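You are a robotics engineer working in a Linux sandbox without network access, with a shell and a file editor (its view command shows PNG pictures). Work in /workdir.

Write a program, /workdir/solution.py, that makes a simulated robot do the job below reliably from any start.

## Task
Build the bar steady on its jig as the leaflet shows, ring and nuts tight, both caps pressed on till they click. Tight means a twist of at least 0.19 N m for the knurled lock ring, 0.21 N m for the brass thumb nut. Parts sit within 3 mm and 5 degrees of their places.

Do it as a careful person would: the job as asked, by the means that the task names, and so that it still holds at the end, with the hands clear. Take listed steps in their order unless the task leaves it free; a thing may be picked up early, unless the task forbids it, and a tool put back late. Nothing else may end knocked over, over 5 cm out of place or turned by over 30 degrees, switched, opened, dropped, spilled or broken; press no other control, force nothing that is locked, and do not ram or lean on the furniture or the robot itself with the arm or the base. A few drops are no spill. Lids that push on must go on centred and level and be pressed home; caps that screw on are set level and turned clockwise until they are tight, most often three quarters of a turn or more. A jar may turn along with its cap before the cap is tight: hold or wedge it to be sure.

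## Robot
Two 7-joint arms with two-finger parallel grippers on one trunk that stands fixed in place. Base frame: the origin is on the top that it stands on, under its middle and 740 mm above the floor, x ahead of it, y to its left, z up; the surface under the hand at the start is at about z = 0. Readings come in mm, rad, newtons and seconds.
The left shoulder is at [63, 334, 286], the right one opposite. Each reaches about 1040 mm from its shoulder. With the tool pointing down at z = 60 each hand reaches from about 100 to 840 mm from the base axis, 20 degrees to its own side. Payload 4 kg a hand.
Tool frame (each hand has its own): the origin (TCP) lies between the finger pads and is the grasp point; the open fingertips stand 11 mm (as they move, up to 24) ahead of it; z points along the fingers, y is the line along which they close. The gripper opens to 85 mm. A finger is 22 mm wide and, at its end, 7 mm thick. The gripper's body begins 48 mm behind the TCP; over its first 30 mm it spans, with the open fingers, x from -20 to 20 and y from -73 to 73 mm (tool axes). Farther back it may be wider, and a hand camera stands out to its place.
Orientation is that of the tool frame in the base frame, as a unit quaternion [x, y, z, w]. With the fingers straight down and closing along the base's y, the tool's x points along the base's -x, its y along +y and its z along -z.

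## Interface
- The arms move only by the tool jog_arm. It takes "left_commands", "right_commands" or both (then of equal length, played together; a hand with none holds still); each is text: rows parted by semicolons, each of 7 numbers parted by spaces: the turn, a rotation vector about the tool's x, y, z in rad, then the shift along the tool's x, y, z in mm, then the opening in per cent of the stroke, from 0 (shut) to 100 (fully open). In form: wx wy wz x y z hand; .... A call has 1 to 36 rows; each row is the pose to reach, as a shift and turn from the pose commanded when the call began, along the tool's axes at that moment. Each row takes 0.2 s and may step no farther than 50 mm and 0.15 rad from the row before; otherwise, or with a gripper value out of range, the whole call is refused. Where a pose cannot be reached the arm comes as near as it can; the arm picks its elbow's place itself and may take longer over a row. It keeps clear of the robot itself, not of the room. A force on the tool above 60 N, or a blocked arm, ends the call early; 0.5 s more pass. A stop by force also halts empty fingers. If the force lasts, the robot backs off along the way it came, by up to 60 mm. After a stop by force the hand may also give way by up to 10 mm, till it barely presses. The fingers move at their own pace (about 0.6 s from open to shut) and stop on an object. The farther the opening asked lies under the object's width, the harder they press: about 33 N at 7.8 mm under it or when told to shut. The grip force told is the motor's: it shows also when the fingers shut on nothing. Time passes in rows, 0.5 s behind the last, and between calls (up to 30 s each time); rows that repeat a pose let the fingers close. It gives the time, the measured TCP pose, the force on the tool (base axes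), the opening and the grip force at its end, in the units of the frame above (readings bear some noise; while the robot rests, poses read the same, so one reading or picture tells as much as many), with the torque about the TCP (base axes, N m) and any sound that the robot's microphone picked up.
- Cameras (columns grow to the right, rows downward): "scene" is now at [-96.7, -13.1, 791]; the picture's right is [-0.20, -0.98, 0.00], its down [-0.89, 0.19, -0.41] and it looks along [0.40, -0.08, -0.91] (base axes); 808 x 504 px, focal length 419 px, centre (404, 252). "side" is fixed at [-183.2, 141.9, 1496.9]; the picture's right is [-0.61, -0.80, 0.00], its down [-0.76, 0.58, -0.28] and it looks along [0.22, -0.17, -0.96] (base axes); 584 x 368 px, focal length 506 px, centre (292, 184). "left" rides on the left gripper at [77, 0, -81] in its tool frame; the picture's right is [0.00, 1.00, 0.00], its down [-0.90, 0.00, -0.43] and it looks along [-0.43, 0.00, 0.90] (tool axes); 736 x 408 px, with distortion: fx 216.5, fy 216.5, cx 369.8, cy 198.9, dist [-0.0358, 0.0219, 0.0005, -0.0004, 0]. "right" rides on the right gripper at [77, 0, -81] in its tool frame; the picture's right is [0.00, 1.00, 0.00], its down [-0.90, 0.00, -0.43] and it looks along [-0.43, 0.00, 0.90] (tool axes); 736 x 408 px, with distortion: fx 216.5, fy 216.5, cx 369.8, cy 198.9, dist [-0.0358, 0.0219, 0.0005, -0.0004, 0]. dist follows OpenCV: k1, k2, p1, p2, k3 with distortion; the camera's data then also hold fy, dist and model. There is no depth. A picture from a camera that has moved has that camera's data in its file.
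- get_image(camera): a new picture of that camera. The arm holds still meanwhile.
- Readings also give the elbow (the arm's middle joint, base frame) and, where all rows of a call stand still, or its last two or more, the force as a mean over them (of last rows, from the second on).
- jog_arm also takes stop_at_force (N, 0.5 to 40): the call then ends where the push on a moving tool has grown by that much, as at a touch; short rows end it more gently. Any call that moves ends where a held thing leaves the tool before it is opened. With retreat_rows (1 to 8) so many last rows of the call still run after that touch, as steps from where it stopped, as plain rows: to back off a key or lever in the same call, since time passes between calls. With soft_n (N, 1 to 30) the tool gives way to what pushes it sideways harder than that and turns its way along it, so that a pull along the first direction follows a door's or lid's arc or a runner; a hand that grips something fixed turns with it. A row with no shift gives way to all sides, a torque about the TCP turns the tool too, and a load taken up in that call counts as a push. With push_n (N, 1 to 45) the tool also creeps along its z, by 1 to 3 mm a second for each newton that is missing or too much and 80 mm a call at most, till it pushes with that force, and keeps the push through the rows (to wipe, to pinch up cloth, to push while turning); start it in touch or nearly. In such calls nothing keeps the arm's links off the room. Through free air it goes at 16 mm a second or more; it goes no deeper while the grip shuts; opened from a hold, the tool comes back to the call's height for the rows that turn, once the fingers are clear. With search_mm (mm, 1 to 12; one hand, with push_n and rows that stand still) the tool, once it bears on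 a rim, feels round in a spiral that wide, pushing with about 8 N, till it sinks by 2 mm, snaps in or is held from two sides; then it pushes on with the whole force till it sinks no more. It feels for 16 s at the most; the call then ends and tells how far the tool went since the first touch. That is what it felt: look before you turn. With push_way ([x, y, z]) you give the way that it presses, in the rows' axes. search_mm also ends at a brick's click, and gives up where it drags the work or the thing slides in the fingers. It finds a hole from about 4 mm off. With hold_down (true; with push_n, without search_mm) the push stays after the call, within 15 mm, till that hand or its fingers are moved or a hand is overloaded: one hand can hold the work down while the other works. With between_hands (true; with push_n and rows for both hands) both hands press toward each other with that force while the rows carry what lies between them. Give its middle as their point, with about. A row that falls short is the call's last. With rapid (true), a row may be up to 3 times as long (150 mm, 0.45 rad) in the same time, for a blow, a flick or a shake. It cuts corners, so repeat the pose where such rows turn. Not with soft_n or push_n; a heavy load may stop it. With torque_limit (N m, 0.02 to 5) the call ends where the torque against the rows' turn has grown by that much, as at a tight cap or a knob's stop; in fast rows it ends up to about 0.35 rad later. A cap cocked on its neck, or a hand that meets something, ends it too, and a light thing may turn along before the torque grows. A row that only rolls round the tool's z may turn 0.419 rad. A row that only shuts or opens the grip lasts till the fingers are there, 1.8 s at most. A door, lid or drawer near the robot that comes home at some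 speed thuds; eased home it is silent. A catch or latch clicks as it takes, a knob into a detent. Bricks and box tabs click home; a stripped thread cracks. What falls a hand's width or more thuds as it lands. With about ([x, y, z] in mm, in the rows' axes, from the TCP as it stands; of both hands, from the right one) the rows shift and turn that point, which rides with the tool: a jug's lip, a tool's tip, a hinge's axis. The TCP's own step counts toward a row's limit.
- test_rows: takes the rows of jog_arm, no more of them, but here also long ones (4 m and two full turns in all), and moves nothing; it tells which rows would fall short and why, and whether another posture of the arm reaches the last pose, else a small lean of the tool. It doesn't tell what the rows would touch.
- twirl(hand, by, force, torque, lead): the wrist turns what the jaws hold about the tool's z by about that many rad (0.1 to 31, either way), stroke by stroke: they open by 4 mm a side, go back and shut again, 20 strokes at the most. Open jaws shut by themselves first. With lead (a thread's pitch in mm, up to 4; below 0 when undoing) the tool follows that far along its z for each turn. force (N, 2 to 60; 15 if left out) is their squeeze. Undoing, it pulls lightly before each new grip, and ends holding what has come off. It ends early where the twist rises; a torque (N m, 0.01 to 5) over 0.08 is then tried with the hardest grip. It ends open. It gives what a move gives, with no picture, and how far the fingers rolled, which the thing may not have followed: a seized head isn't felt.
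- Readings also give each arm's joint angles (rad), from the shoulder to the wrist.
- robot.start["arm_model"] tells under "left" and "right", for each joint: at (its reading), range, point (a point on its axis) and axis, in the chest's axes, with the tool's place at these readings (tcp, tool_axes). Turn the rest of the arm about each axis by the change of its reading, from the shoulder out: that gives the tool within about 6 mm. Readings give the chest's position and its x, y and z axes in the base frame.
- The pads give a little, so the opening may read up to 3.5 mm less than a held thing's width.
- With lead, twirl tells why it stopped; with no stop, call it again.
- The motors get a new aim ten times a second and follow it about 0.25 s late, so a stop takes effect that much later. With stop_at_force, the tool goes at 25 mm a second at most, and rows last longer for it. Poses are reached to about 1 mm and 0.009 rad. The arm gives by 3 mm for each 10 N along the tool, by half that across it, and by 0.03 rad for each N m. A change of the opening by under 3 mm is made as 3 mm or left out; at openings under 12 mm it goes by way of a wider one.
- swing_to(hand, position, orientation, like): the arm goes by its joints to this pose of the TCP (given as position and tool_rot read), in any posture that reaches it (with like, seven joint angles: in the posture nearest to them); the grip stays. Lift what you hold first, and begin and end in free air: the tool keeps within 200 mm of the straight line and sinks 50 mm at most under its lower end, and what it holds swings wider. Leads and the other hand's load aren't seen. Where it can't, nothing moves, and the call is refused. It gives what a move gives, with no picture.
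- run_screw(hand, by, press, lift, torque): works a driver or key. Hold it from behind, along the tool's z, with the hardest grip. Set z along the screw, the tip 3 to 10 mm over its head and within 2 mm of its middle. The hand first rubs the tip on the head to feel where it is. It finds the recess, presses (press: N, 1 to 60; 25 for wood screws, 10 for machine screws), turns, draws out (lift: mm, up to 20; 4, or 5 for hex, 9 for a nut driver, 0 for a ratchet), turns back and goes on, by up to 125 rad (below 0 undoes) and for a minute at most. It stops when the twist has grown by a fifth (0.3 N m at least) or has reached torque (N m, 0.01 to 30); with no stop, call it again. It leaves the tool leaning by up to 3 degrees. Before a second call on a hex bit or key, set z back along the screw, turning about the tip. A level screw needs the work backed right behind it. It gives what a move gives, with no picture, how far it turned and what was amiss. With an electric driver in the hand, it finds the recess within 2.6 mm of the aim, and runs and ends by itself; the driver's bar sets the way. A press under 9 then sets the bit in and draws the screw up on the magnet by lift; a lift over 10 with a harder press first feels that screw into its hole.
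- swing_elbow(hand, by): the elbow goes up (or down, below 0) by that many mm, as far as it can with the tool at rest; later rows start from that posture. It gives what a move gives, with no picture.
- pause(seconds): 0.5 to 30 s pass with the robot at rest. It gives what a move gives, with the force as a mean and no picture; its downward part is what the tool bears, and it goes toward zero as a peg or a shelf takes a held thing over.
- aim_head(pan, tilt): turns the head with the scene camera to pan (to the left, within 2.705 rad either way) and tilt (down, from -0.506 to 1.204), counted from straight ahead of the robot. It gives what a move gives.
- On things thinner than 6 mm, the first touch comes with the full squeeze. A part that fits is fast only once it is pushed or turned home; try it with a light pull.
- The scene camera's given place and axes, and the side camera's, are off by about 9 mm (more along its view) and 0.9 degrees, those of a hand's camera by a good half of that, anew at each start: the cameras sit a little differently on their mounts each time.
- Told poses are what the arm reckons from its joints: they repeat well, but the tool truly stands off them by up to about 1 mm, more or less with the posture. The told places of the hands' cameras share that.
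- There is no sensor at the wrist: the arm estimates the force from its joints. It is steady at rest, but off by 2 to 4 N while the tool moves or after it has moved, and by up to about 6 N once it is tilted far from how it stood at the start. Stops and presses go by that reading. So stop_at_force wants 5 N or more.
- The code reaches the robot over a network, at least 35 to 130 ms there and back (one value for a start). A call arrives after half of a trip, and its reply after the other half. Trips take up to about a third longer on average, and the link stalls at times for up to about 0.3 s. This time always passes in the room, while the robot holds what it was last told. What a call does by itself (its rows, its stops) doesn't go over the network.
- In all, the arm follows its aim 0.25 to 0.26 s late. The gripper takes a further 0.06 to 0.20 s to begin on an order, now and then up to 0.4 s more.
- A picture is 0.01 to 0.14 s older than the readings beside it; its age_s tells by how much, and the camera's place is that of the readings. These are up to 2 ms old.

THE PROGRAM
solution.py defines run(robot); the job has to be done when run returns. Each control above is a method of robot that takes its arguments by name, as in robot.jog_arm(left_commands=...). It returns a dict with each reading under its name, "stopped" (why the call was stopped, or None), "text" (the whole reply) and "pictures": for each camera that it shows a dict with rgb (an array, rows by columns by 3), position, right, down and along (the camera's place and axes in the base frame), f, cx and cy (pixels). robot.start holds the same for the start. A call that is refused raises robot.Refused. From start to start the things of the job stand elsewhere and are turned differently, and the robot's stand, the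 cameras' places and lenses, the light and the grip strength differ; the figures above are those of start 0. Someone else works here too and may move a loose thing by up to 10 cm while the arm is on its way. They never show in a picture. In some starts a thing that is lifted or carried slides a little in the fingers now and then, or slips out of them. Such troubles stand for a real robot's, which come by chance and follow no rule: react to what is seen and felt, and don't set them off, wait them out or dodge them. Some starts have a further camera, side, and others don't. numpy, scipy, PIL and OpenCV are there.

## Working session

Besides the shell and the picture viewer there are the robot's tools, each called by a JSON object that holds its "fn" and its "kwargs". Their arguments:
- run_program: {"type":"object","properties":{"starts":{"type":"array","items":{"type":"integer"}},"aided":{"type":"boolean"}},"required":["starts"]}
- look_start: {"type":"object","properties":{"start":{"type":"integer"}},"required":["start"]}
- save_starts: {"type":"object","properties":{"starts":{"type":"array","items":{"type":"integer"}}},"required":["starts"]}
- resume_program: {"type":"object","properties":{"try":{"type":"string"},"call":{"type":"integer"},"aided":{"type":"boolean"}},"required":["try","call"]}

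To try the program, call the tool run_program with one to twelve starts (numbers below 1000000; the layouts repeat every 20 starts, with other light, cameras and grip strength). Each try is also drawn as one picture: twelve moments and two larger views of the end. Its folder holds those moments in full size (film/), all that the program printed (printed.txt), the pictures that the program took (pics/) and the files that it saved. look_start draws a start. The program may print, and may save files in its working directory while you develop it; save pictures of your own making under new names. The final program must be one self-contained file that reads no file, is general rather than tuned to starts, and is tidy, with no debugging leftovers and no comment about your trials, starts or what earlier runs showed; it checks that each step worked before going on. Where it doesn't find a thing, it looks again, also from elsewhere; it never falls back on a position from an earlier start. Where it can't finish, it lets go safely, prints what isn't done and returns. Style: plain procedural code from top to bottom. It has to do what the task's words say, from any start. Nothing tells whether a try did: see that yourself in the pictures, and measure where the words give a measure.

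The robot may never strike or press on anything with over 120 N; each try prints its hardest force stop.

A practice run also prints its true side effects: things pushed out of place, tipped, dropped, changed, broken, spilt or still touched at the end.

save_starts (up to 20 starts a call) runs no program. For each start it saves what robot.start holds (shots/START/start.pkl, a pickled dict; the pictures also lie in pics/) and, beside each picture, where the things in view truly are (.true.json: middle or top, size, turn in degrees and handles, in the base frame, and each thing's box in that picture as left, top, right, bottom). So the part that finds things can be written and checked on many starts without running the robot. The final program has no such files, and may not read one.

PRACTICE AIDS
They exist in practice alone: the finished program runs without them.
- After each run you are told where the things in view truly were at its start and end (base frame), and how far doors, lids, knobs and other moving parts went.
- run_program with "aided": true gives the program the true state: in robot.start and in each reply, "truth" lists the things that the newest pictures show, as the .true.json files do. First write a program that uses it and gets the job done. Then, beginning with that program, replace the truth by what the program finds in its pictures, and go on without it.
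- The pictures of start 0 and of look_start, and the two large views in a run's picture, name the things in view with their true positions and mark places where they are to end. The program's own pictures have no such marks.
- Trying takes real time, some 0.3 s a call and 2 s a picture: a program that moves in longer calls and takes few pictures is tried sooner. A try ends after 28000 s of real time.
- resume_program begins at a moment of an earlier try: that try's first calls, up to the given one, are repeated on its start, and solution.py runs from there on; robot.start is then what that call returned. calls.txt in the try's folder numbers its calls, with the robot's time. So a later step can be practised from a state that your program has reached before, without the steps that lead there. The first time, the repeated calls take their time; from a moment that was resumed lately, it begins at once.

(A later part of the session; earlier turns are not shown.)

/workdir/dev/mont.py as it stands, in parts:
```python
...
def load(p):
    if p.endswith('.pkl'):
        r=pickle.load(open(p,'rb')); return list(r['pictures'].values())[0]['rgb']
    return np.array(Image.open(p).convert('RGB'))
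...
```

```bash
cd /workdir; cat src/p7_fit.py src/p8_run.py
```

```text
# ---------------------------------------------------------------- putting parts on

def step_of(kind, place, heading, entry, seat, lead=0.0, share=0.0):
    """A part's final pose on the jig, the height at which its foot meets the work and at which it is let go, its
    thread's lead, and the least share of its outline that shows once it is on (0: it is out of sight)."""
    return SimpleNamespace(kind=kind, pose=np.array([*place, heading], float), entry=entry, seat=seat, lead=lead,
                           share=share, clicks=kind.endswith("cap"), in_bore=kind in ("bearing", "spacer"))


STEPS = [
    step_of("sleeve", 12 * UP, 0, 34, 12, share=0.4),
    step_of("housing", 12 * UP, 0, 82, 12, share=0.5),
    step_of("bearing", 20 * UP, 0, 82, 57),
    step_of("spacer", 32 * UP, 0, 82, 57),
    step_of("bearing", 44 * UP, 0, 82, 57, share=0.5),
    step_of("lock ring", 57 * UP, 0, 82, 61, lead=1.5, share=0.62),
    *[step_of("link", about_z(turn) @ (STUD + PILLAR) / 2 + 22 * UP, turn + 90, 36, 22, share=0.7)
      for turn in ARM_HEADINGS],
    *[step_of("nut", about_z(turn) @ STUD + 30 * UP, 0, 36, 36, lead=1.25, share=0.65) for turn in ARM_HEADINGS],
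    step_of("red cap", NIPPLE + 30 * UP, 0, 38, 30, share=0.3),
    step_of("yellow cap", 74 * UP, 0, 82, 74, share=0.55),
]


def place_of(step, jig, height=None):
    """A step's final pose, or the one at a height over it. Parts on the housing follow its turn between the pins."""
    pose = np.array([*step.pose[:2], step.pose[2] if height is None else height, step.pose[3]])
    return on_pose(jig, on_pose(np.array([0, 0, 0, job.housing_turn]), pose))


def placings_for(step):
    """The holds in which a step's part can be put on, the easiest first. All have the same tilt and shift: those of
    the hand that holds it, or else 0 unless there is little room for that."""
    seated = thing_at(step.kind, place_of(step, job.jig, step.seat))
    things = things_balls(*(thing for thing in job.loose if thing.stray and thing.kind == step.kind))
    manners = product(TILTS[:1 if step.in_bore else None], LINK_SHIFTS[:3] if step.kind == "link" else [0])
    holds = []
    for tilt, shift in [job.held.grasp[1:]] if job.held else manners:
        found = [hold for hand in HANDS for hold in holds_on(hand, seated, things, None, [tilt], [shift], 12)]
        holds += [hold for hold in found if not step.lead or with_stroke(hold, found) >= 30]
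        if any(hold.cost < 10 for hold in holds):
            break
    if not holds:
        raise Trouble(f"no hand gets to the place of the {step.kind}", 2 if job.held else PATIENCE)
    holds.sort(key=lambda hold: hold.cost)
    return [hold for hold in holds if hold.grasp[1:] == holds[0].grasp[1:]]


def with_stroke(hold, holds):
    """Notes and returns how far a hand can turn clockwise from a hold; a short stroke makes the hold dearer."""
    hold.stroke, last = -15, hold
    while last and hold.stroke < 165:
        hold.stroke += 15
        last = next((then for then in holds
                     if then.hand == hold.hand and abs(wrapped(last.heading - 15 - then.heading)) < 1
                     and np.abs(then.joints - last.joints).max() < 0.6 and abs(then.joints[6]) < 2.75), None)
    hold.cost += (165 - hold.stroke) / 20
    return hold.stroke


def jig_in(view, thing):
    """The jig's pose as a hand's picture shows it round what is built and round one more part."""
    bare = without(view, all_clouds(job.built + [thing]))
    jig, share = fit_pose(bare, jig_outline(), job.jig, (2, 2, 2, 0.5), (3, 2, 1.5))
    return jig if share > 0.4 else job.jig


def measure(hand):
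    """Measures in one picture how far the held part has slid in the fingers; returns the jig's pose in that picture."""
    view = picture(hand)
    slide, share = shift_in_fingers(view, job.held.kind, held_pose(), -UP, axes_now(hand)[:, 1], -3, 12)
    if share > 0.35 and abs(slide) > 1.2:
        job.held.origin -= slide * axes_now(hand)[2]
    jig = jig_in(view, thing_at(job.held.kind, held_pose()))
    trace("measure", job.held.kind, slide=slide, share=share, jig=jig - job.jig)
    return jig


def tool_for(hold, seat, height):
    """The tool's place and axes, much as in a hold, that bring the held part's foot to a height over its seat."""
    period = KINDS[job.held.kind].period
    turn = wrapped(seat[3] - hold.heading - job.held.turn, period) if period else 0
    axes = pointing_down(hold.heading + turn, hold.tilt)
    return np.array([*seat[:2], height]) - axes @ job.held.origin, axes


def push(hold, force, **extras):
    return jog(hold.hand, [[0] * 6] * 3, push_n=force, push_way=(-hold.axes[2]).tolist(), **extras)


def put_on(step, hold):
    """Brings the held part over its place and lowers it to its seat, feeling for the way in where it meets a rim."""
    hand, kind, period = hold.hand, step.kind, KINDS[step.kind].period

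    def is_home():
        trace("touch", kind, miss=held_pose()[:3] - seat[:3], sounds=job.sounds)
        be_sure_of_hold()
        return "snap" in job.sounds if step.clicks else held_pose()[2] < seat[2] + 2.5 and apart(held_pose(), seat) < 5

    seat = place_of(step, job.jig, step.seat)
    go(hand, with_room(hand, tool_for(hold, seat, step.entry + 25)[0], hold.place + BACK * UP, hold.axes), hold.axes)
    job.low = hand, hold.place + BACK * UP
    for turn in (0, 2.5, -2.5) if period == 360 else (0, 0):
        move(hand, *tool_for(hold, seat, step.entry + 17), step=25)
        be_sure_of_hold()
        seat, job.sounds = place_of(step, measure(hand), step.seat) + [0, 0, 0, turn], ""
        move(hand, *tool_for(hold, seat, step.entry + 5))
        be_sure_of_hold()
        if feel_to(hand, *tool_for(hold, seat, seat[2] - 5)) < 1.5 and step.lead:
            raise Trouble(f"the {kind} does not meet its thread", 2)
        if is_home():
            return
        on_pins = period == 360 and held_pose()[2] < seat[2] + 9 and held_pose()[2] > seat[2] + 4.5
        for extras in ({},) if on_pins else ({}, {"search_mm": 4}):
            push(hold, 16 if step.clicks else 11, **extras)
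            if is_home():
                return
        move(hand, place_now(hand) + (step.entry + 8 - held_pose()[2]) * UP, axes_now(hand), step=10)
    job.failed.append(hold)
    raise Trouble(f"the {kind} does not go on", 2)


def reach_for(step, hold, grip):
    """Brings the fingers to a part that is at its place already, as if they had just put it there."""
    hand, part = hold.hand, KINDS[step.kind]
    go(hand, hold.place + BACK * UP, hold.axes)
    set_opening(hand, part.width + hold.play)
    job.low = hand, hold.place + BACK * UP
    feel_to(hand, hold.place, hold.axes)
    if grip:
        set_opening(hand, 0)
        note_hold(hold, thing_at(step.kind, place_of(step, job.jig, step.seat)))
        be_sure_of_hold()


def turn_about(hold, pivot, angle, sink=0.0, parts=1, rows=1):
    """Turns the tool clockwise about the vertical through a point of its own frame while it sinks, in parts of some
    rows or more. Returns the twists that it reads after the parts."""
    down, rows = -hold.axes[2], max(int(abs(angle) / parts / (0.145 if hold.tilt else 0.41)) + 1, rows)
    shares = np.linspace(0, 1 / parts, rows + 1)[1:, None]
    path = np.hstack([shares * angle * down, shares * sink * down + pivot - about(shares * angle * down) @ pivot])
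    return np.array([jog(hold.hand, path)[hold.hand + "_moment"][2] for _ in range(parts)])


def screw_on(step, hold):
    """Runs the held part down its thread stroke by stroke, and then tightens it with slow strokes in which the
    fingers slip on it with their hardest grip. The twist is told from that of the open fingers on their way back."""
    hand, stroke, travel = hold.hand, np.radians(hold.stroke), step.seat - step.pose[2]
    aside = (place_of(step, job.jig)[:3] - hold.place) * [1, 1, 0]
    middle, pivot = np.array([*held_pose()[:2], place_now(hand)[2]]) - aside, aside @ hold.axes
    sink, parts = step.lead * stroke / (2 * np.pi), round(hold.stroke / 20)
    job.astray = place_of(step, job.jig)[:3]

    def grip_anew(depth, parts):
        let_go(hand, 11)
        free = turn_about(hold, pivot, -stroke, parts=parts)
        move(hand, middle - min(depth, travel) * UP, hold.axes)
        set_opening(hand, 0)
        if not has_hold(hand, KINDS[step.kind].width):
            let_go(hand, PLAY)
            raise Trouble(f"the {step.kind} is gone from its thread", 2)
        return free.mean()

    for depth in np.arange(0, travel + 0.6 * step.lead, sink):
        if depth:
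            grip_anew(depth, 1)
        turn_about(hold, pivot, stroke, sink * (depth < travel))
    twists = []
    while len(twists) < 130:
        free = grip_anew(travel, parts)
        twists += list(turn_about(hold, pivot, stroke, parts=parts, rows=9) - free)
        grip = job.now[hand + "_finger_force"]
        trace("twist", step.kind, twist=np.mean(twists[-parts:]), grip=grip)
        is_hard = min(np.mean(twists[-8:]), np.mean(twists[-16:])) > 0.33
        needed = 16 if is_hard else round(np.interp(grip, [22, 30], [72, 32]))
        if len(twists) >= needed and np.mean(twists[-needed:]) > 0.003 * grip:
            job.astray = None
            return
    let_go(hand, 11)
    raise Trouble(f"the {step.kind} does not get tight", 4)


def tamp(step, hold):
    """Feels whether a part let go in the housing's bore has gone down below its rim; takes one that sticks again."""
    hand = hold.hand
    move(hand, place_now(hand) + 24 * UP, axes_now(hand))
    set_opening(hand, 36)
    rim = np.array([*place_now(hand)[:2], HOUSING_TOP + fingertip(36)])
    feel_to(hand, rim - 3 * UP, axes_now(hand))
    trace("tamp", step.kind, miss=place_now(hand)[2] - rim[2])
    if place_now(hand)[2] > rim[2] + 2.5:
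        draw_back()
        reach_for(step, hold, True)
        raise Trouble(f"the {step.kind} sticks in the housing's mouth", 2)


def is_at_place(thing, step, above):
    """Whether a part stands at its step's place, at most so much too high."""
    wanted, period = place_of(step, job.jig), KINDS[step.kind].period
    return (not thing.lean and apart(thing.pose, wanted) < 4 and thing.pose[2] < wanted[2] + above
            and (not period or abs(wrapped(thing.pose[3] - wanted[3], period)) < 4))


def shows_at_place(step, view, height=None):
    """Whether a picture shows a step's part at its place, or at a height over it, and the part's turn on the jig."""
    part = KINDS[step.kind]
    jig = jig_in(view, thing_at(step.kind, place_of(step, job.jig, height)))
    wanted = place_of(step, jig, height)
    pose, share = fit_pose(view, part.outline, wanted, (2, 2, 2, 2 if part.period else 1e-3), (2, 2, 1.5))
    trace("check", step.kind, miss=pose - wanted, share=share)
    return share > step.share and apart(pose, wanted) < 2.5 and pose[2] < wanted[2] + 2, pose[3] - jig[3]


def check(step, hand):
    """Looks at a part that has been put on, in doubt from several sides, and notes it as built."""
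    is_there, turn = shows_at_place(step, picture(hand)) if step.share else (True, 0)
    if not is_there:
        place = place_of(step, job.jig)[:3]
        thing = examine(step.kind, place + KINDS[step.kind].high / 2 * UP)
        if not thing or not is_at_place(thing, step, 3.5):
            job.astray = place
            raise Trouble(f"the {step.kind} does not sit right", 2)
    elif step.kind == "housing":
        job.housing_turn = np.clip(turn, -1.5, 1.5)
    job.built.append(thing_at(step.kind, place_of(step, job.jig)))


def has_got_on(step, hold):
    """After a mishap: looks for the part, and tells whether it has come to rest at its place."""
    place, job.astray = job.astray, None
    job.dropped.add(step.kind)
    if step.lead and apart(place, hold.place) < 40:
        go(hold.hand, hold.place + 70 * UP, hold.axes)
        view = picture(hold.hand)
        if any(shows_at_place(step, view, height)[0] for height in np.linspace(step.pose[2], step.seat, 3)):
            return True
    thing = look_round(step.kind, place)
    if thing is None:
        return step.in_bore and apart(place, job.jig) < 15
    if step.clicks or not is_at_place(thing, step, step.seat - step.pose[2] + 3.5):
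        return False
    forget(thing)
    return True


def do_step(step):
    placings, seat = placings_for(step), place_of(step, job.jig, step.seat)
    hold = placings[0]
    if job.astray is not None and has_got_on(step, hold):
        reach_for(step, hold, bool(step.lead))
    else:
        fetch(step.kind, seat, placings)
        period = KINDS[step.kind].period
        hold = next((hold for hold in placings_for(step) if hold.grasp == job.held.grasp
                     and (not period or abs(wrapped(hold.heading + job.held.turn - seat[3], period)) < 10)), None)
        if hold is None:
            raise Trouble(f"the {step.kind} is not held as its place needs")
        put_on(step, hold)
    if step.lead:
        screw_on(step, hold)
    let_go(hold.hand, 11)
    if step.in_bore:
        tamp(step, hold)
    draw_back(place_now(hold.hand) + 70 * UP)
    check(step, hold.hand)


# ---------------------------------------------------------------- the job

def begin(robot):
    """Sets up what is known at the start."""
    start = robot.start
    chest, chest_axes = np.array(start["chest position"], float), np.array(start["chest axes"], float)
    vars(job).update(
        robot=robot, now=start, sounds="", chance=np.random.default_rng(0), jig=None, housing_turn=0.0,
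        arms={}, parking={}, parked=dict.fromkeys(HANDS, False), opening=dict.fromkeys(HANDS, STROKE),
        fix=dict.fromkeys(HANDS + ("scene",), np.zeros(7)),
        bare=np.zeros(BENCH.shape[:2], bool), unseen=np.ones(BENCH.shape[:2], bool),
        loose=[], built=[], rest=np.zeros((0, 4)), failed=[], dropped=set(), examined=[],
        held=None, low=None, astray=None)
    for hand in HANDS:
        model = {name: np.array(value, float) for name, value in start["arm_model"][hand].items()}
        job.arms[hand] = SimpleNamespace(
            at=model["at"], range=model["range"], points=model["point"] @ chest_axes + chest,
            axes=model["axis"] @ chest_axes, tcp=model["tcp"] @ chest_axes + chest,
            tool_axes=(model["tool_axes"] @ chest_axes).T)
    job.idle = {hand: arm_now(hand) for hand in HANDS}


def clear_up():
    """After a mishap: draws the hand back from the work, and sets down what it still holds."""
    if job.held and not has_hold(job.held.hand, job.held.width):
        job.astray = held_pose()[:3]
        let_go(job.held.hand, job.held.width)
    if job.low:
        draw_back()
    if job.held:
        set_down([job.held.grasp, (job.held.hand, 0, 0)])


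def with_retries(action, *arguments):
    """Does something anew after each mishap, till it works or the patience with it is used up."""
    patience = PATIENCE
    while True:
        try:
            clear_up()
            return action(*arguments)
        except Exception as trouble:
            patience -= trouble.weight if isinstance(trouble, Trouble) else 4
            if patience <= 0:
                raise
            print(f"{trouble}; trying again")


def stand_clear():
    """Sets down what is still held, if need be right under the hand, and takes both arms out of the way."""
    with suppress(Trouble, job.robot.Refused):
        clear_up()
    if job.held:
        hand = job.held.hand
        job.low = hand, place_now(hand)
        feel_to(hand, place_now(hand) * [1, 1, 0], axes_now(hand))
        let_go(hand, PLAY)
        draw_back()
    for hand in HANDS:
        with suppress(Trouble, job.robot.Refused):
            park(hand)


def run(robot):
    begin(robot)
    try:
        find_workplace()
        with_retries(calibrate)
        for step in STEPS:
            with_retries(do_step, step)
        print("The bar steady is built.")
    except Exception as trouble:
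        print(f"Stopped: {trouble}. Not done:", ", ".join(step.kind for step in STEPS[len(job.built):]))
    if job.jig is not None:
        stand_clear()
```

```bash
cd /workdir; cat dev/rec.py dev/m_full.py dev/m_five.py dev/sub.py; cat dev/t_align2.py; cat dev/sm.sh
```

```text
# ================================================================ DEV
import pickle, time
np.set_printoptions(precision=2, suppress=True, linewidth=200)
NAMES={'bronze sleeve':'sleeve','blue steady housing':'housing','ball bearing':'bearing','black spacer ring':'spacer','short link':'link','knurled lock ring':'lock ring','brass thumb nut':'nut','yellow dust cap':'yellow cap','red grease cap':'red cap'}
def true_thing(t):
    k=NAMES[t['name']]; p=np.array([*t['centre'][:2],t['foot_top_z'][0],t['yaw']],float)
    if k=='housing':
        p[3]+=90; p[:3]=from_frame(p,[-12,0,0])
    return thing_at(k,p)
class Rec:
    def __init__(s, robot):
        s.r=robot; s.start=robot.start; s.Refused=robot.Refused; s.n=0; s.k=0; s.tag=''; s.truth=robot.start.get('truth'); s.log=open('log.txt','w'); s.t=0
        s.keep(robot.start,'start')
    def keep(s,r,tag):
        for cam,p in r.get('pictures',{}).items():
            q=dict(p); q['png']=cv2.imencode('.png',q.pop('rgb'))[1]
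            now=getattr(job,'now',r)
            pickle.dump(dict(cam=cam,pic=q,truth=r.get('truth'),tag=tag,call=s.n,now={k:v for k,v in now.items() if k not in('pictures','text','truth','arm_model')},
                 jig=getattr(job,'jig',None),leaflet=getattr(job,'leaflet',None),fix=dict(getattr(job,'fix',{})),state={k:(np.packbits(v) if k in('bare','unseen') else v) for k,v in vars(job).items() if k not in('robot','now','chance')}),open('p%03d.pkl'%s.k,'wb')); s.k+=1
    def __getattr__(s,name):
        def call(**kw):
            t0=time.time()
            try: r=getattr(s.r,name)(**kw)
            except s.Refused as e:
                s.log.write('%d %s REFUSED %s %s\n'%(s.n,name,kw,e)); s.log.flush(); print('REFUSED',name,e); raise
            s.n+=1
            if 'truth' in r and r.get('pictures'): s.truth=r['truth']
            if name in('get_image','aim_head'): s.keep(r,s.tag)
            h=kw.get('hand') or ('left' if 'left_commands' in kw else 'right')
            line='%d %s %s'%(s.n,name,{k:v for k,v in kw.items() if 'commands' not in k and k not in('like','orientation','position')})
            if name=='get_image': line+=' p%03d %s'%(s.k-1,s.tag)
            elif name=='test_rows': line+=' '+r['text'][:200]
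            elif h+'_position' in r:
                line+=' %s t%.1f %s F%s M%s w%.1f g%.0f j%s'%(h[0],r['time'],r[h+'_position'],r[h+'_ft_force'],r[h+'_moment'],r[h+'_width'],r[h+'_finger_force'],np.array(r[h+'_joint angles']))
                if 'like' in kw: line+=' dj %.2f dp %.1f'%(np.abs(np.array(kw['like'])-r[h+'_joint angles']).max(),np.linalg.norm(np.array(kw['position'])-r[h+'_position']))
                ex={k[:70]:(v[:160] if isinstance(v,str) else v) for k,v in r.items() if not k.startswith(('left_','right_','chest','head','left j','right j')) and k not in ('time','text','truth','pictures') and v is not None}
                if ex: line+=' '+str(ex)
            s.log.write(line+' [%.1f]\n'%(time.time()-t0)); s.log.flush()
            return r
        return call
def trace(what,kind='',**kw):
    line='## %s %s '%(what,kind)+' '.join('%s=%s'%(k,np.round(v,2) if not isinstance(v,str) else v) for k,v in kw.items())
    job.robot.log.write(line+'\n'); job.robot.log.flush()
def tagged(name):
    f=globals()[name]
    def g(*a,**k):
        old=job.robot.tag; job.robot.tag=name+' '+' '.join(x if isinstance(x,str) else getattr(x,'kind','') for x in a)
        job.robot.log.write('>> '+job.robot.tag+' '+' '.join('%s h%.0f t%.0f c%.1f s%s'%(x.hand,x.heading,x.tilt,x.cost,getattr(x,'stroke','')) for x in a if hasattr(x,'cost'))+'\n')
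        try: return f(*a,**k)
        except Trouble as e:
            job.robot.log.write('!! %s: %s\n'%(name,e)); raise
        finally: job.robot.tag=old
    globals()[name]=g
for n in ('calibrate','look_for','come_close','pick_up','set_down','put_on','measure','check','screw_on','do_step','examine','look_round','has_got_on','reach_for','is_upside_down','look_from_above','drag_out'): tagged(n)
real_run=run
def run(robot):
    rb=Rec(robot)
    try: real_run(rb)
    finally:
        if hasattr(job,'now'): print('built',len(job.built),'t',job.now['time'],'calls',rb.n)
def trace(what,kind='',**kw):
    line='## %s %s '%(what,kind)+' '.join('%s=%s'%(k,np.round(v,2) if not isinstance(v,str) else v) for k,v in kw.items())
    job.robot.log.write(line+'\n'); job.robot.log.flush()
def tagged(name):
    f=globals()[name]
    def g(*a,**k):
        old=job.robot.tag; job.robot.tag=name+' '+' '.join(x if isinstance(x,str) else getattr(x,'kind','') for x in a)
        job.robot.log.write('>> '+job.robot.tag+' '+' '.join('%s h%.0f t%.0f c%.1f s%s'%(x.hand,x.heading,x.tilt,x.cost,getattr(x,'stroke','')) for x in a if hasattr(x,'cost'))+'\n')
        try: return f(*a,**k)
        except Trouble as e:
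            job.robot.log.write('!! %s: %s\n'%(name,e)); raise
        finally: job.robot.tag=old
    globals()[name]=g
for n in ('calibrate','look_for','come_close','pick_up','set_down','put_on','measure','check','screw_on','do_step','examine','look_round','has_got_on','reach_for','is_upside_down','look_from_above','drag_out'): tagged(n)
real_run=run
def run(robot):
    rb=Rec(robot)
    try: real_run(rb)
    finally:
        if hasattr(job,'now'): print('built',len(job.built),'t',job.now['time'],'calls',rb.n)
del STEPS[5:]
def sub(f,*pairs):
    f='/workdir/src/'+f.replace('.py','')+'.py'; s=open(f).read()
    for a,b in pairs:
        assert s.count(a)==1,(f,a,s.count(a)); s=s.replace(a,b)
    open(f,'w').write(s)
def between(f,a,b,new):
    f='/workdir/src/'+f.replace('.py','')+'.py'; s=open(f).read(); i=s.index(a); j=s.index(b,i+1) if b else len(s)
    open(f,'w').write(s[:i]+new+s[j:])
import pickle,numpy as np
np.set_printoptions(precision=2,suppress=True,linewidth=200)
R=pickle.load(open('/workdir/tmp/align.pkl','rb'))
def tj(r):
    j=r['jig0'][:2]
    return np.array([287.5,129.0]) if r['s']%20==13 else np.round((j-[312,-105])/50)*50+[312,-105]
for kind in ['sleeve','housing','bearing','spacer','lock ring','link','nut','red cap','yellow cap']:
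    Q=[r for r in R if r['kind']==kind and r['s']%20!=13]
    out=kind.ljust(11)+str(len(Q))
    for name,g in (('A',lambda r:r['A'][:2]-r['jig'][:2]),('B',lambda r:r['B'][:2]-r['jig'][:2]),('AB',lambda r:(r['A'][:2]+r['B'][:2])/2-r['jig'][:2]),('A0',lambda r:r['A'][:2]-r['jig0'][:2])):
        E=np.array([np.append(g(r)-(r['true'][:2]-tj(r)),0)@r['axes'] for r in Q])[:,:2]
        out+='  %s m%s s%s mx%.1f'%(name,E.mean(0),E.std(0),np.linalg.norm(E,axis=1).max())
    print(out)
#!/bin/bash
# sm.sh RUN [from-pattern]: compact story
awk '/^[0-9]+ /{n=$1} /get_image/{match($0,/ p[0-9][0-9][0-9]/); p=substr($0,RSTART+1,4)} /^>> (do_step|pick_up|set_down|look_for|put_on|reach_for)|^!! do_step|^## (DROP|examine|top|tamp)/{print n,p,$0}' runs/$1/log.txt | sed 's/  */ /g; s/\[ /[/g' | awk -v pat="${2:-.}" '$0~pat{on=1} on' | cut -c1-170
```

```bash
cd /workdir; cat dev/t_align.py; python3 dev/t_align2.py; cat dev/lib.py; cat dev/pnglib.py; ls dev
```

```text
# error of (held part - jig) as measured, against the truth, in tool axes (x ahead to camera, y across)
exec(open('dev/lib.py').read())
res=pickle.load(open('tmp/calres.pkl','rb')); rows=[]
for run in sorted(glob.glob('runs/0*_start*')):
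    if int(run[5:8])<26: continue
    s=int(run.split('start')[1])
    for f in sorted(glob.glob(run+'/p*.pkl')):
        d=pickle.load(open(f,'rb'))
        if not d['tag'].startswith('measure') or not d['truth']: continue
        d=loadp(f); v=restore(d); h=d['cam']; held=job.held
        if abs(axes_now(h)[2,2])<0.99 or held.lean: continue
        T=[t for t in d['truth'] if NAMES.get(t['name'])==held.kind]
        if not T: continue
        t=min(T,key=lambda t:np.linalg.norm(np.array(t['centre'])-place_now(h)))
        if t['tilt'] not in (0,1,179,180) or np.linalg.norm(np.array(t['centre'])-place_now(h))>70: continue
        tp=true_thing(t).pose
        picture=lambda c:v
        def trace(*a,**k): pass
        jig=measure(h); A=held_pose(); part=KINDS[held.kind]
        B,sh=fit_pose(v,part.outline,A,(1.5,1.5,1.5,1 if part.period else 1e-3),(2,1.5,1.5))
        rows.append(dict(run=run[5:],f=f[-7:-4],s=s,kind=held.kind,h=h,A=A,B=B,sh=sh,jig=jig,true=tp,axes=axes_now(h),jig0=job.jig))
pickle.dump(rows,open('tmp/align.pkl','wb')); print(len(rows))
sleeve     34  A m[0.25 0.  ] s[0.78 0.45] mx3.0  B m[ 0.43 -0.04] s[0.67 0.39] mx3.0  AB m[ 0.34 -0.02] s[0.71 0.37] mx3.0  A0 m[0.43 0.06] s[0.76 0.59] mx2.2
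housing    36  A m[-0.52  0.21] s[0.72 0.94] mx2.6  B m[-0.05  0.17] s[0.5  0.86] mx1.7  AB m[-0.29  0.19] s[0.55 0.88] mx1.8  A0 m[-0.37  0.32] s[0.77 1.05] mx2.9
bearing    60  A m[-0.12 -0.04] s[0.51 0.64] mx1.8  B m[ 0.17 -0.05] s[0.51 0.38] mx1.4  AB m[ 0.03 -0.05] s[0.46 0.48] mx1.5  A0 m[ 0.07 -0.03] s[0.72 0.64] mx2.3
spacer     30  A m[0.22 0.07] s[0.47 0.53] mx1.4  B m[0.15 0.03] s[0.42 0.4 ] mx1.3  AB m[0.19 0.05] s[0.4  0.44] mx1.1  A0 m[0.45 0.11] s[0.62 0.53] mx1.8
lock ring  23  A m[ 0.02 -0.06] s[0.56 0.53] mx1.3  B m[-0.13 -0.17] s[0.45 0.33] mx1.0  AB m[-0.06 -0.11] s[0.45 0.39] mx1.0  A0 m[0.19 0.06] s[0.66 0.53] mx1.5
link       65  A m[-0.23 -0.04] s[0.58 0.55] mx1.8  B m[-0.11 -0.06] s[0.59 0.4 ] mx1.6  AB m[-0.17 -0.05] s[0.55 0.45] mx1.6  A0 m[0.27 0.06] s[0.57 0.52] mx1.6
nut        60  A m[-0.09  0.09] s[0.63 0.51] mx1.8  B m[-0.27 -0.01] s[0.53 0.42] mx1.6  AB m[-0.18  0.04] s[0.56 0.42] mx1.5  A0 m[0.15 0.08] s[0.57 0.57] mx1.8
red cap    23  A m[-0.08  0.04] s[0.72 0.8 ] mx1.9  B m[-0.21  0.02] s[0.52 0.69] mx1.6  AB m[-0.14  0.03] s[0.61 0.72] mx1.7  A0 m[ 0.19 -0.12] s[0.62 0.73] mx2.3
yellow cap 21  A m[-0.16  0.19] s[0.46 0.37] mx1.4  B m[-0.18  0.11] s[0.46 0.31] mx1.4  AB m[-0.17  0.15] s[0.43 0.29] mx1.2  A0 m[0.2  0.21] s[0.49 0.56] mx1.6
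import pickle,json,time,sys,glob,os
exec(''.join(open(f).read() for f in sorted(glob.glob('/workdir/src/p*.py'))))
exec(open('/workdir/dev/rec.py').read())
sys.path.insert(0,'/workdir/dev'); from mont import mont
def loadp(f):
    d=pickle.load(open(f,'rb')); d['pic']['rgb']=cv2.imdecode(d['pic']['png'],1); d['file']=f; return d
def allp(pat,tag=''):
    out=[]
    for f in sorted(glob.glob(pat)):
        d=pickle.load(open(f,'rb'))
        if d['tag'].startswith(tag): out.append(loadp(f))
    return out
def crop(im,c,r=60,k=2):
    x,y=int(c[0]),int(c[1]); p=cv2.copyMakeBorder(im,r,r,r,r,cv2.BORDER_CONSTANT)
    x=np.clip(x,0,im.shape[1]-1); y=np.clip(y,0,im.shape[0]-1)
    return cv2.resize(p[y:y+2*r,x:x+2*r],None,fx=k,fy=k,interpolation=cv2.INTER_CUBIC)
def setup(d):
    s=int(d['file'].split('start')[1].split('/')[0])
    st=pickle.load(open(f'/workdir/shots/{s%20}/start.pkl','rb'))
    if not hasattr(job,'arms'): begin(SimpleNamespace(start=st))
    job.now=d['now']; job.jig=d['jig']; job.leaflet=d['leaflet']
def mkview(d,fix=None):
    setup(d); v=view_of(d['pic'],fix); add_plain_layers(v)
    return without(v,own_hand(d['cam'])) if d['cam'] in HANDS else v
def calib(run,show=False):
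    out={}
    for h in HANDS:
        D=[d for d in allp(run+'/p*.pkl','jig') if d['cam']==h]
        V=[mkview(d) for d in D]; R=[find_jig(v,d['jig']) for v,d in zip(V,D)]
        ok=[k for k,r in enumerate(R) if r[1]>0.5]
        if not ok: continue
        fix,jig,share=fit_camera([V[k] for k in ok],[R[k][0] for k in ok]); out[h]=(fix,jig)
        if show: print(run,h,np.array([r[1] for r in R]),'fix',np.degrees(fix[:3]),fix[3:6],'%.4f'%fix[6],'jig',jig,'%.2f'%share)
    return out
def restore(d):
    v=mkview(d,d['fix'][d['cam']]); st=dict(d['state']); job.fix=d['fix']
    for k in ('built','loose'): st[k]=[SimpleNamespace(**{**vars(thing_at(t.kind,t.pose)),**vars(t)}) for t in st[k] or []]
    for k in ('bare','unseen'):
        if k in st: st[k]=np.unpackbits(st[k])[:BENCH[...,0].size].reshape(BENCH.shape[:2]).astype(bool)
    st['failed']=[f for f in st.get('failed',[]) if not isinstance(f,tuple)]; vars(job).update(st); return v
def rs(x): return str(np.round(x,1)).replace('  ',' ')
exec(open('dev/lib.py').read())
def shot(f):
    j=json.load(open(f[:-4]+'.json')); j['rgb']=cv2.imread(f)[...,::-1].copy(); return j
def pview(f,fix=None,width=85.3):
    j=shot(f); v=view_of(j,fix); add_plain_layers(v)
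    h='left' if 'left' in f else 'right' if 'right' in f else None
    if not h: return v
    R=Rotation.from_matrix(np.column_stack([[0,1,0],[-.9,0,-.43],[-.43,0,.9]])).as_matrix()
    A=v.told_axes@R.T; p=v.told_place-A@[77,0,-81.]
    job.now={h+'_position':p,h+'_tool_rot':Rotation.from_matrix(A).as_quat(),h+'_width':width}
    return without(v,own_hand(h))
base.py
build.sh
c3.py
cal1.py
e10.py
e11.py
e12.py
e13.py
e14.py
e15.py
e2.py
e3.py
e4.py
e5.py
e6.py
e7.py
e8.py
e9.py
exam.sh
lg.sh
lib.py
lint.py
m_data.py
m_drop.py
m_drop0.py
m_five.py
m_full.py
m_nut.py
m_nut0.py
m_probe.py
m_tilt.py
m_tilt0.py
m_twist.py
mkres.py
mont.py
pnglib.py
rate.sh
rec.py
short.py
show.py
sm.sh
solid.py
sub.py
t_align.py
t_align2.py
t_cal.py
t_cal2.py
t_cal3.py
t_cal4.py
t_det.py
t_edge.py
t_exam.py
t_hand.py
t_hand2.py
t_jig.py
t_miss.py
t_moves.py
t_near.py
t_obl.py
t_opt.py
t_outl.py
t_outl2.py
t_plan.py
t_pres.py
t_puts.py
t_rate.py
t_slides.py
t_slips.py
t_solid.py
t_sp.py
t_sp2.py
t_stand.py
t_truth.py
t_turns.py
t_twist.py
t_why.py
t_zoom.py
top.py
vis.py
```

```bash
cd /workdir; cat dev/t_puts.py; python3 dev/t_puts.py 22 2 | cut -c1-230 | tail -70; python3 - <<'E'
import pickle,numpy as np
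R=pickle.load(open('/workdir/tmp/align.pkl','rb'))
w=lambda a,p:(a+p/2)%p-p/2
for k,p in (('housing',360),('link',180)):
    Q=[r for r in R if r['kind']==k]
    for n in 'AB':
        e=np.array([w(r[n][3]-r['true'][3],p) for r in Q]); print(k,n,e.mean().round(2),e.std().round(2),np.abs(e).max().round(2))
for k in set(r['kind'] for r in R):
    Q=[r for r in R if r['kind']==k]
    print(k,[ (np.mean([r[n][2]-r['true'][2] for r in Q]).round(2),np.std([r[n][2]-r['true'][2] for r in Q]).round(2)) for n in 'AB'], np.percentile([r['sh'] for r in Q],[0,10,50]).round(2))
E
```

```text
import re,glob,collections,sys
C=collections.Counter()
for log in sorted(glob.glob('runs/0[2-9]*/log.txt')):
    if int(log[5:8])<int(sys.argv[1]): continue
    L=open(log).read().split('\n'); cur=None
    def done(ok):
        seq=cur[1]; C[cur[0],len([x for x in seq if x[0]=='T'])>1]+=1
        if len([x for x in seq if x[0]=='T'])>1 or sum(x[0]=='f' for x in seq)>int(sys.argv[2]): print(log[5:-8],cur[2],cur[0],ok,' '.join(seq))
    for l in L:
        if l.startswith('>> put_on'): cur=[l[10:].split(' left')[0].split(' right')[0].strip(),[],n]; continue
        m=re.match(r'(\d+) ',l)
        if m: n=m.group(1)
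        if not cur: continue
        if l.startswith('## touch'): cur[1].append('T'+re.sub(r' +',',',re.search(r'\[ *(.*?) *\]',l).group(1)).split(',')[2])
        elif 'search_mm' in l: cur[1].append('search')
        elif 'push_n' in l: cur[1].append('push')
        elif 'stop_at_force' in l and not any(x[0]=='T' for x in cur[1]): cur[1].append('f%.0f'%float(re.search(r't[\d.]+ \[[^,]*,[^,]*, ([^\]]*)\]',l).group(1)))
        elif l.startswith('!! put_on'): done('FAIL '+l[11:40]); cur=None
        elif l.startswith('>> ') and 'measure' not in l or (m and ' g0 ' in l and cur[1]): done('ok'); cur=None
print(sorted(C.items()))
022_start11 911 red cap ok f61 f61 T0.22 push T-0.88
022_start13 172 housing ok f65 f65 T5.31 push T5.11 T5.12 push T0.22
022_start13 1041 yellow cap ok f110 f110 T1.37 push T-0.12
022_start18 1101 yellow cap ok f109 f109 T0.48 push T-0.73
022_start4 311 link ok f60 f51 f46 f47 T-0.83
022_start4 943 red cap ok f62 f62 T0.92 push T-0.28
024_start21 71 housing ok f64 f58 f58 T-0.4
024_start23 347 red cap FAIL the red cap does not go on f67 f67 T7.04 push T6.54 search T6.65 T7.01 push T6.6 search T6.71
024_start23 532 yellow cap FAIL the yellow cap does not go on f114 f114 T5.8 push T4.99 search T5.28 T-4.75 push T-6.65 search T-7.45
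024_start23 567 yellow cap FAIL the yellow cap does not go on f114 T-4.48 push T-5.38 search T-5.48 T-4.89 push T-6.5 search T-7.3
024_start23 658 yellow cap FAIL the yellow cap does not go on f114 T-5.42 push T-6.32 search T-6.92 T-4.82 push T-13.52 search T-14.72
024_start25 443 red cap ok f61 f61 T1.68 push T0.28
024_start29 206 link ok f61 f60 T8.83 push T6.43 search T-1.56
024_start30 148 housing ok f76 f76 T10.96 push T10.66 search T-0.63
024_start31 450 red cap ok f60 f60 T0.8 push T-0.4
024_start31 548 yellow cap FAIL the yellow cap does not go on f112 f112 T4.27 push T3.38 search T3.58 T4.07 push T3.25 search T3.77
024_start31 585 yellow cap FAIL the yellow cap does not go on f111 f111 T3.39 push T2.29 search T2.39 T3.06 push T2.56 search T2.66
024_start31 661 yellow cap ok f109 f109 T1.11 push T0.01
026_start40 172 housing ok f65 f64 T5.68 push T-0.22
026_start43 154 link ok f60 f53 f49 f49 T-0.83
026_start43 455 red cap ok f60 f60 T0.64 push T-0.56
026_start44 111 housing ok f71 f69 f69 T4.14 push T3.94 search T-1.35
026_start45 671 red cap ok f61 f61 T1.75 push T0.35
026_start47 168 link ok f57 f52 f49 f46 f46 T-0.97
026_start47 498 red cap ok f61 f61 T0.97 push T-0.13
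026_start49 387 nut ok f71 T8.84 push T8.75 search T0.06
026_start49 520 nut ok f75 T12.28 push T11.98 search T12.18 T2.4
026_start49 593 red cap ok f60 f60 T-0.27 push T-1.57
029_start64 65 housing ok f63 f58 f58 T-1.65
029_start64 454 link ok f58 f58 T10.79 push T10.49 search T-0.28
029_start65 285 link ok f50 f48 f48 T-0.25
029_start67 376 link ok f56 f54 f53 T5.79 push T0.29
029_start67 397 link ok f62 f61 T13.54 push T11.33 search T-0.6
029_start76 1020 yellow cap ok f109 f109 T1.01 push T-0.39
029_start79 67 housing ok f70 f71 T6.54 push T-1.76
030_start10 1099 red cap ok f61 f61 T0.61 push T-1.38
030_start64 1327 red cap ok f61 f61 T1.21 push T-0.59
030_start80 70 housing ok f65 f59 f59 T-0.18
030_start81 384 link ok f62 f58 f54 f53 T4.42 push T-1.08
030_start82 279 link ok f54 f46 f46 T-0.83
030_start93 393 link ok f55 f55 T5.96 push T5.75 search T-1.35
030_start93 916 yellow cap ok f109 f109 T1.65 push T0.15
030_start98 1050 yellow cap ok f109 f109 T0.42 push T-0.58
033_start114 67 housing FAIL the housing does not go on f66 f66 T6.07 push T4.87 T8.46 push T8.16 T7.44 push T7.14
033_start120 50 sleeve ok f103 f87 f84 f84 T1.9
[(('bearing', False), 94), (('housing', False), 54), (('housing', True), 6), (('link', False), 103), (('link', True), 6), (('lock ring', False), 40), (('nut', False), 105), (('nut', True), 2), (('red cap', False), 28), (('red cap'
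housing A -0.08 0.41 1.23
housing B -0.07 0.4 1.2
link A 0.07 0.36 0.73
link B 0.01 0.44 0.99
red cap [(np.float64(-0.13), np.float64(0.54)), (np.float64(-0.21), np.float64(0.52))] [0.67 0.76 0.87]
spacer [(np.float64(0.06), np.float64(0.31)), (np.float64(0.04), np.float64(0.38))] [0.65 0.7  0.8 ]
yellow cap [(np.float64(0.04), np.float64(0.39)), (np.float64(0.04), np.float64(0.42))] [0.81 0.82 0.91]
sleeve [(np.float64(0.11), np.float64(0.72)), (np.float64(0.37), np.float64(0.77))] [0.53 0.63 0.74]
link [(np.float64(0.2), np.float64(0.5)), (np.float64(0.39), np.float64(0.6))] [0.79 0.86 0.9 ]
nut [(np.float64(-0.16), np.float64(1.89)), (np.float64(-0.39), np.float64(1.85))] [0.62 0.9  0.95]
housing [(np.float64(0.49), np.float64(0.53)), (np.float64(1.08), np.float64(0.62))] [0.54 0.57 0.69]
bearing [(np.float64(0.07), np.float64(0.38)), (np.float64(0.5), np.float64(0.56))] [0.64 0.73 0.81]
lock ring [(np.float64(0.14), np.float64(0.36)), (np.float64(0.1), np.float64(0.44))] [0.76 0.81 0.88]
```

```bash
cd /workdir; cat runs/032_start120/printed.txt; echo ---; cat runs/032_start112/printed.txt; python3 dev/t_puts.py 22 2 | tail -1; ls runs | tail -40 | tr '\n' ' '; cat dev/m_drop0.py; cat dev/exam.sh; cat dev/t_exam.py
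```

```text
the right arm was stopped on its way: stopped (right hand): the held thing left the tool; the commanded pose is now the measured one; trying again
the bearing does not go on; trying again
the bearing sticks in the housing's mouth; trying again
the bearing is not where it was seen; trying again
no bearing is to be seen; trying again
no bearing is to be seen; trying again
Stopped: no bearing is to be seen. Not done: bearing, lock ring, link, link, link, nut, nut, nut, red cap, yellow cap
---
the right arm was stopped on its way: stopped (right hand): the held thing left the tool; the commanded pose is now the measured one; trying again
neither hand can take the sleeve where it lies; trying again
neither hand can take the sleeve where it lies; trying again
neither hand can take the sleeve where it lies; trying again
neither hand can take the sleeve where it lies; trying again
Stopped: neither hand can take the sleeve where it lies. Not done: sleeve, housing, bearing, spacer, bearing, lock ring, link, link, link, nut, nut, nut, red cap, yellow cap
[(('bearing', False), 94), (('housing', False), 54), (('housing', True), 6), (('link', False), 103), (('link', True), 6), (('lock ring', False), 40), (('nut', False), 105), (('nut', True), 2), (('red cap', False), 28), (('red cap', True), 11), (('sleeve', False), 60), (('spacer', False), 46), (('yellow cap', False), 30), (('yellow cap', True), 11)]
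030_start60 030_start64 030_start76 030_start80 030_start81 030_start82 030_start83 030_start84 030_start85 030_start93 030_start98 031_start100 031_start101 031_start102 031_start103 031_start104 031_start105 031_start106 031_start107 031_start108 031_start109 031_start110 031_start111 032_start112 032_start113 032_start114 032_start115 032_start116 032_start117 032_start118 032_start119 032_start120 032_start132 032_start133 032_start138 033_start112 033_start114 033_start120 034_start120 035_start120 import os,re
m=re.search(r'start(\d+)',os.getcwd()); SEED=int(m.group(1)) if m else int.from_bytes(os.urandom(2),'little')
print('seed',SEED,bool(m))
RNG=np.random.default_rng(SEED+SALT)
ALL=list(STEPS)
if SEED%2==0: STEPS[:]=ALL[:6]; TODO=list(STEPS)
else: STEPS[:]=ALL[:2]+ALL[6:8]+ALL[9:11]+ALL[12:]; TODO=STEPS[2:]
def screw_on(step,hold):
    if step.kind=='nut':
        turn_about(hold,np.zeros(3),np.radians(hold.stroke),0.5)
_check=check
def check(step,hand):
    if step.lead: job.built.append(thing_at(step.kind,place_of(step,job.jig,step.seat)))
    else: _check(step,hand)
_put=put_on
def put_on(step,hold):
    if any(s is step for s in TODO):
        TODO[:]=[s for s in TODO if s is not step]
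        hand=hold.hand; seat=place_of(step,job.jig,step.seat)
        end=with_room(hand, tool_for(hold, seat, step.entry + 25)[0], hold.place + BACK * UP, hold.axes)
        way=(place_now(hand)-end)*[1,1,0]; way/=np.linalg.norm(way); far=RNG.choice([RNG.uniform(0,15),RNG.uniform(15,70),RNG.uniform(70,200)])
        for back in (60,0):
            p=end+way*(far+back)+UP*(10 if far<70 else 0)
            js,ok=inverse(hand,np.array([p,p-way*back]),np.array([hold.axes]*2))
            if ok.all() and clearance(hand,np.linspace(js[0],js[1],6),loaded_balls(hand),things_balls()).min()>5: break
        else: p=end+10*UP; back=0
        go(hand,p,hold.axes)
        rows=rows_to(hand,p-way*back,hold.axes,15,3); w=width_now(hand)
        txt=';'.join(' '.join('%.4f'%v for v in (*row,0 if k<len(rows)-6 else min(100,(w+6)/0.853))) for k,row in enumerate(rows))
        noted(job.robot.jog_arm(**{hand+'_commands':txt})); job.opening[hand]=w+6; set_opening(hand,w+8)
        trace('DROP',step.kind,at=into_frame(job.jig,held_pose()[:3]),far=far); print('drop',step.kind,int(far))
        job.astray=held_pose()[:3]; job.held=None
        raise Trouble('dropped')
    return _put(step,hold)
_wr=with_retries
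def with_retries(step):
    t0=job.now['time']
    try: _wr(step); print('  ok',step.kind,int(job.now['time']-t0))
    except Trouble as e:
        print('  FAILED',step.kind,e)
        if step.kind in('sleeve','housing'): raise
        job.astray=None; job.built.append(thing_at(step.kind,place_of(step,job.jig)))
PATIENCE=9
#!/bin/bash
export OMP_NUM_THREADS=1 OPENBLAS_NUM_THREADS=1
python3 dev/t_exam.py 0 2 "$1" > tmp/e0.txt & python3 dev/t_exam.py 1 2 "$1" > tmp/e1.txt; wait
sort tmp/e0.txt tmp/e1.txt > tmp/exam.txt
grep BAD tmp/exam.txt
awk '{k=substr($0,1,10); match($0,/merit -?[0-9.]+/); m=substr($0,RSTART+6,RLENGTH-6)+0; if($0~/NONE/){n[k]++; if(!(k in mx)||m>mx[k])mx[k]=m} else if($0~/ ok /){o[k]++; if(!(k in mn)||m<mn[k])mn[k]=m} else b[k]++; a[k]=1} END{for(k in a) print k,"ok",o[k]+0,"min",mn[k],"bad",b[k]+0,"none",n[k]+0,"max",mx[k]}' tmp/exam.txt | sort
# t_exam.py PART NPARTS [kind] : refits all examine calls of some runs
exec(open('dev/lib.py').read())
import re
part,nparts=int(sys.argv[1]),int(sys.argv[2]); only=sys.argv[3] if len(sys.argv)>3 else ''
cases=[]
for log in sorted(sum((glob.glob('runs/%s_start*/log.txt'%r) for r in os.environ.get('RUNS','022 024').split()),[])):
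    pics=[]
    for line in open(log):
        if line.startswith('>> examine'): pics=[]
        m=re.search(r'get_image .* p(\d+) examine',line)
        if m: pics.append(int(m.group(1)))
        m=re.match(r'## examine (.*) near=\[([^\]]*)\]',line)
        if m and pics and only in m.group(1): cases.append((os.path.dirname(log),pics,m.group(1),np.array(m.group(2).split(),float)))
seen=set()
for run,pics,kind,near in cases[part::nparts]:
    D=[loadp('%s/p%03d.pkl'%(run,n)) for n in pics]
    T=[t for d in D for t in d['truth'] or [] if NAMES.get(t['name'])==kind]
    views=[]
    for d in D:
        if hasattr(job,'arms'): del job.arms
        v=restore(d); views.append(unexplained(in_colour(v),kind))
    T=[t for t in T if not any(b.kind==kind and apart(b.pose,np.array(t['centre']))<8 for b in job.built+job.loose)]
    t=min(T,key=lambda t:apart(np.array(t['centre']),near)) if T else None
    if t and apart(np.array(t['centre']),near)>70: t=None
    if kind=='lock ring' and t and level_at(np.array(t['centre'])): near=np.array(t['centre'])+[5,-6,0]
    key=(run,kind,tuple(np.round(near/6)),t['tilt'] if t else 0)
    if key in seen: continue
    seen.add(key)
    t0=time.time(); th,merit=fit_anyhow(views,kind,near); dt=time.time()-t0
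    mid=points_of(th,KINDS[kind].high/2*UP)
    if t:
        tilt=t['tilt']; lean=90 if th.on_edge else abs(th.lean)
        if KINDS[kind].either_way: tilt=min(tilt,180-tilt); lean=min(lean,180-lean)
        err=np.linalg.norm(mid-t['centre']); bad=(abs(lean-tilt)>20 and not kind=='housing') or err>(15 if kind=='housing' else 6)
        print('%-10s %s %3d merit %.2f err %4.1f lean %3.0f true %3.0f z%3.0f %s %.0fs'%(kind,run[5:8]+run[-2:],pics[0],merit,err,lean,tilt,t['centre'][2],'BAD' if bad else 'ok',dt),flush=True)
    else: print('%-10s %s %3d merit %.2f NONE'%(kind,run[5:8]+run[-2:],pics[0],merit),flush=True)
```

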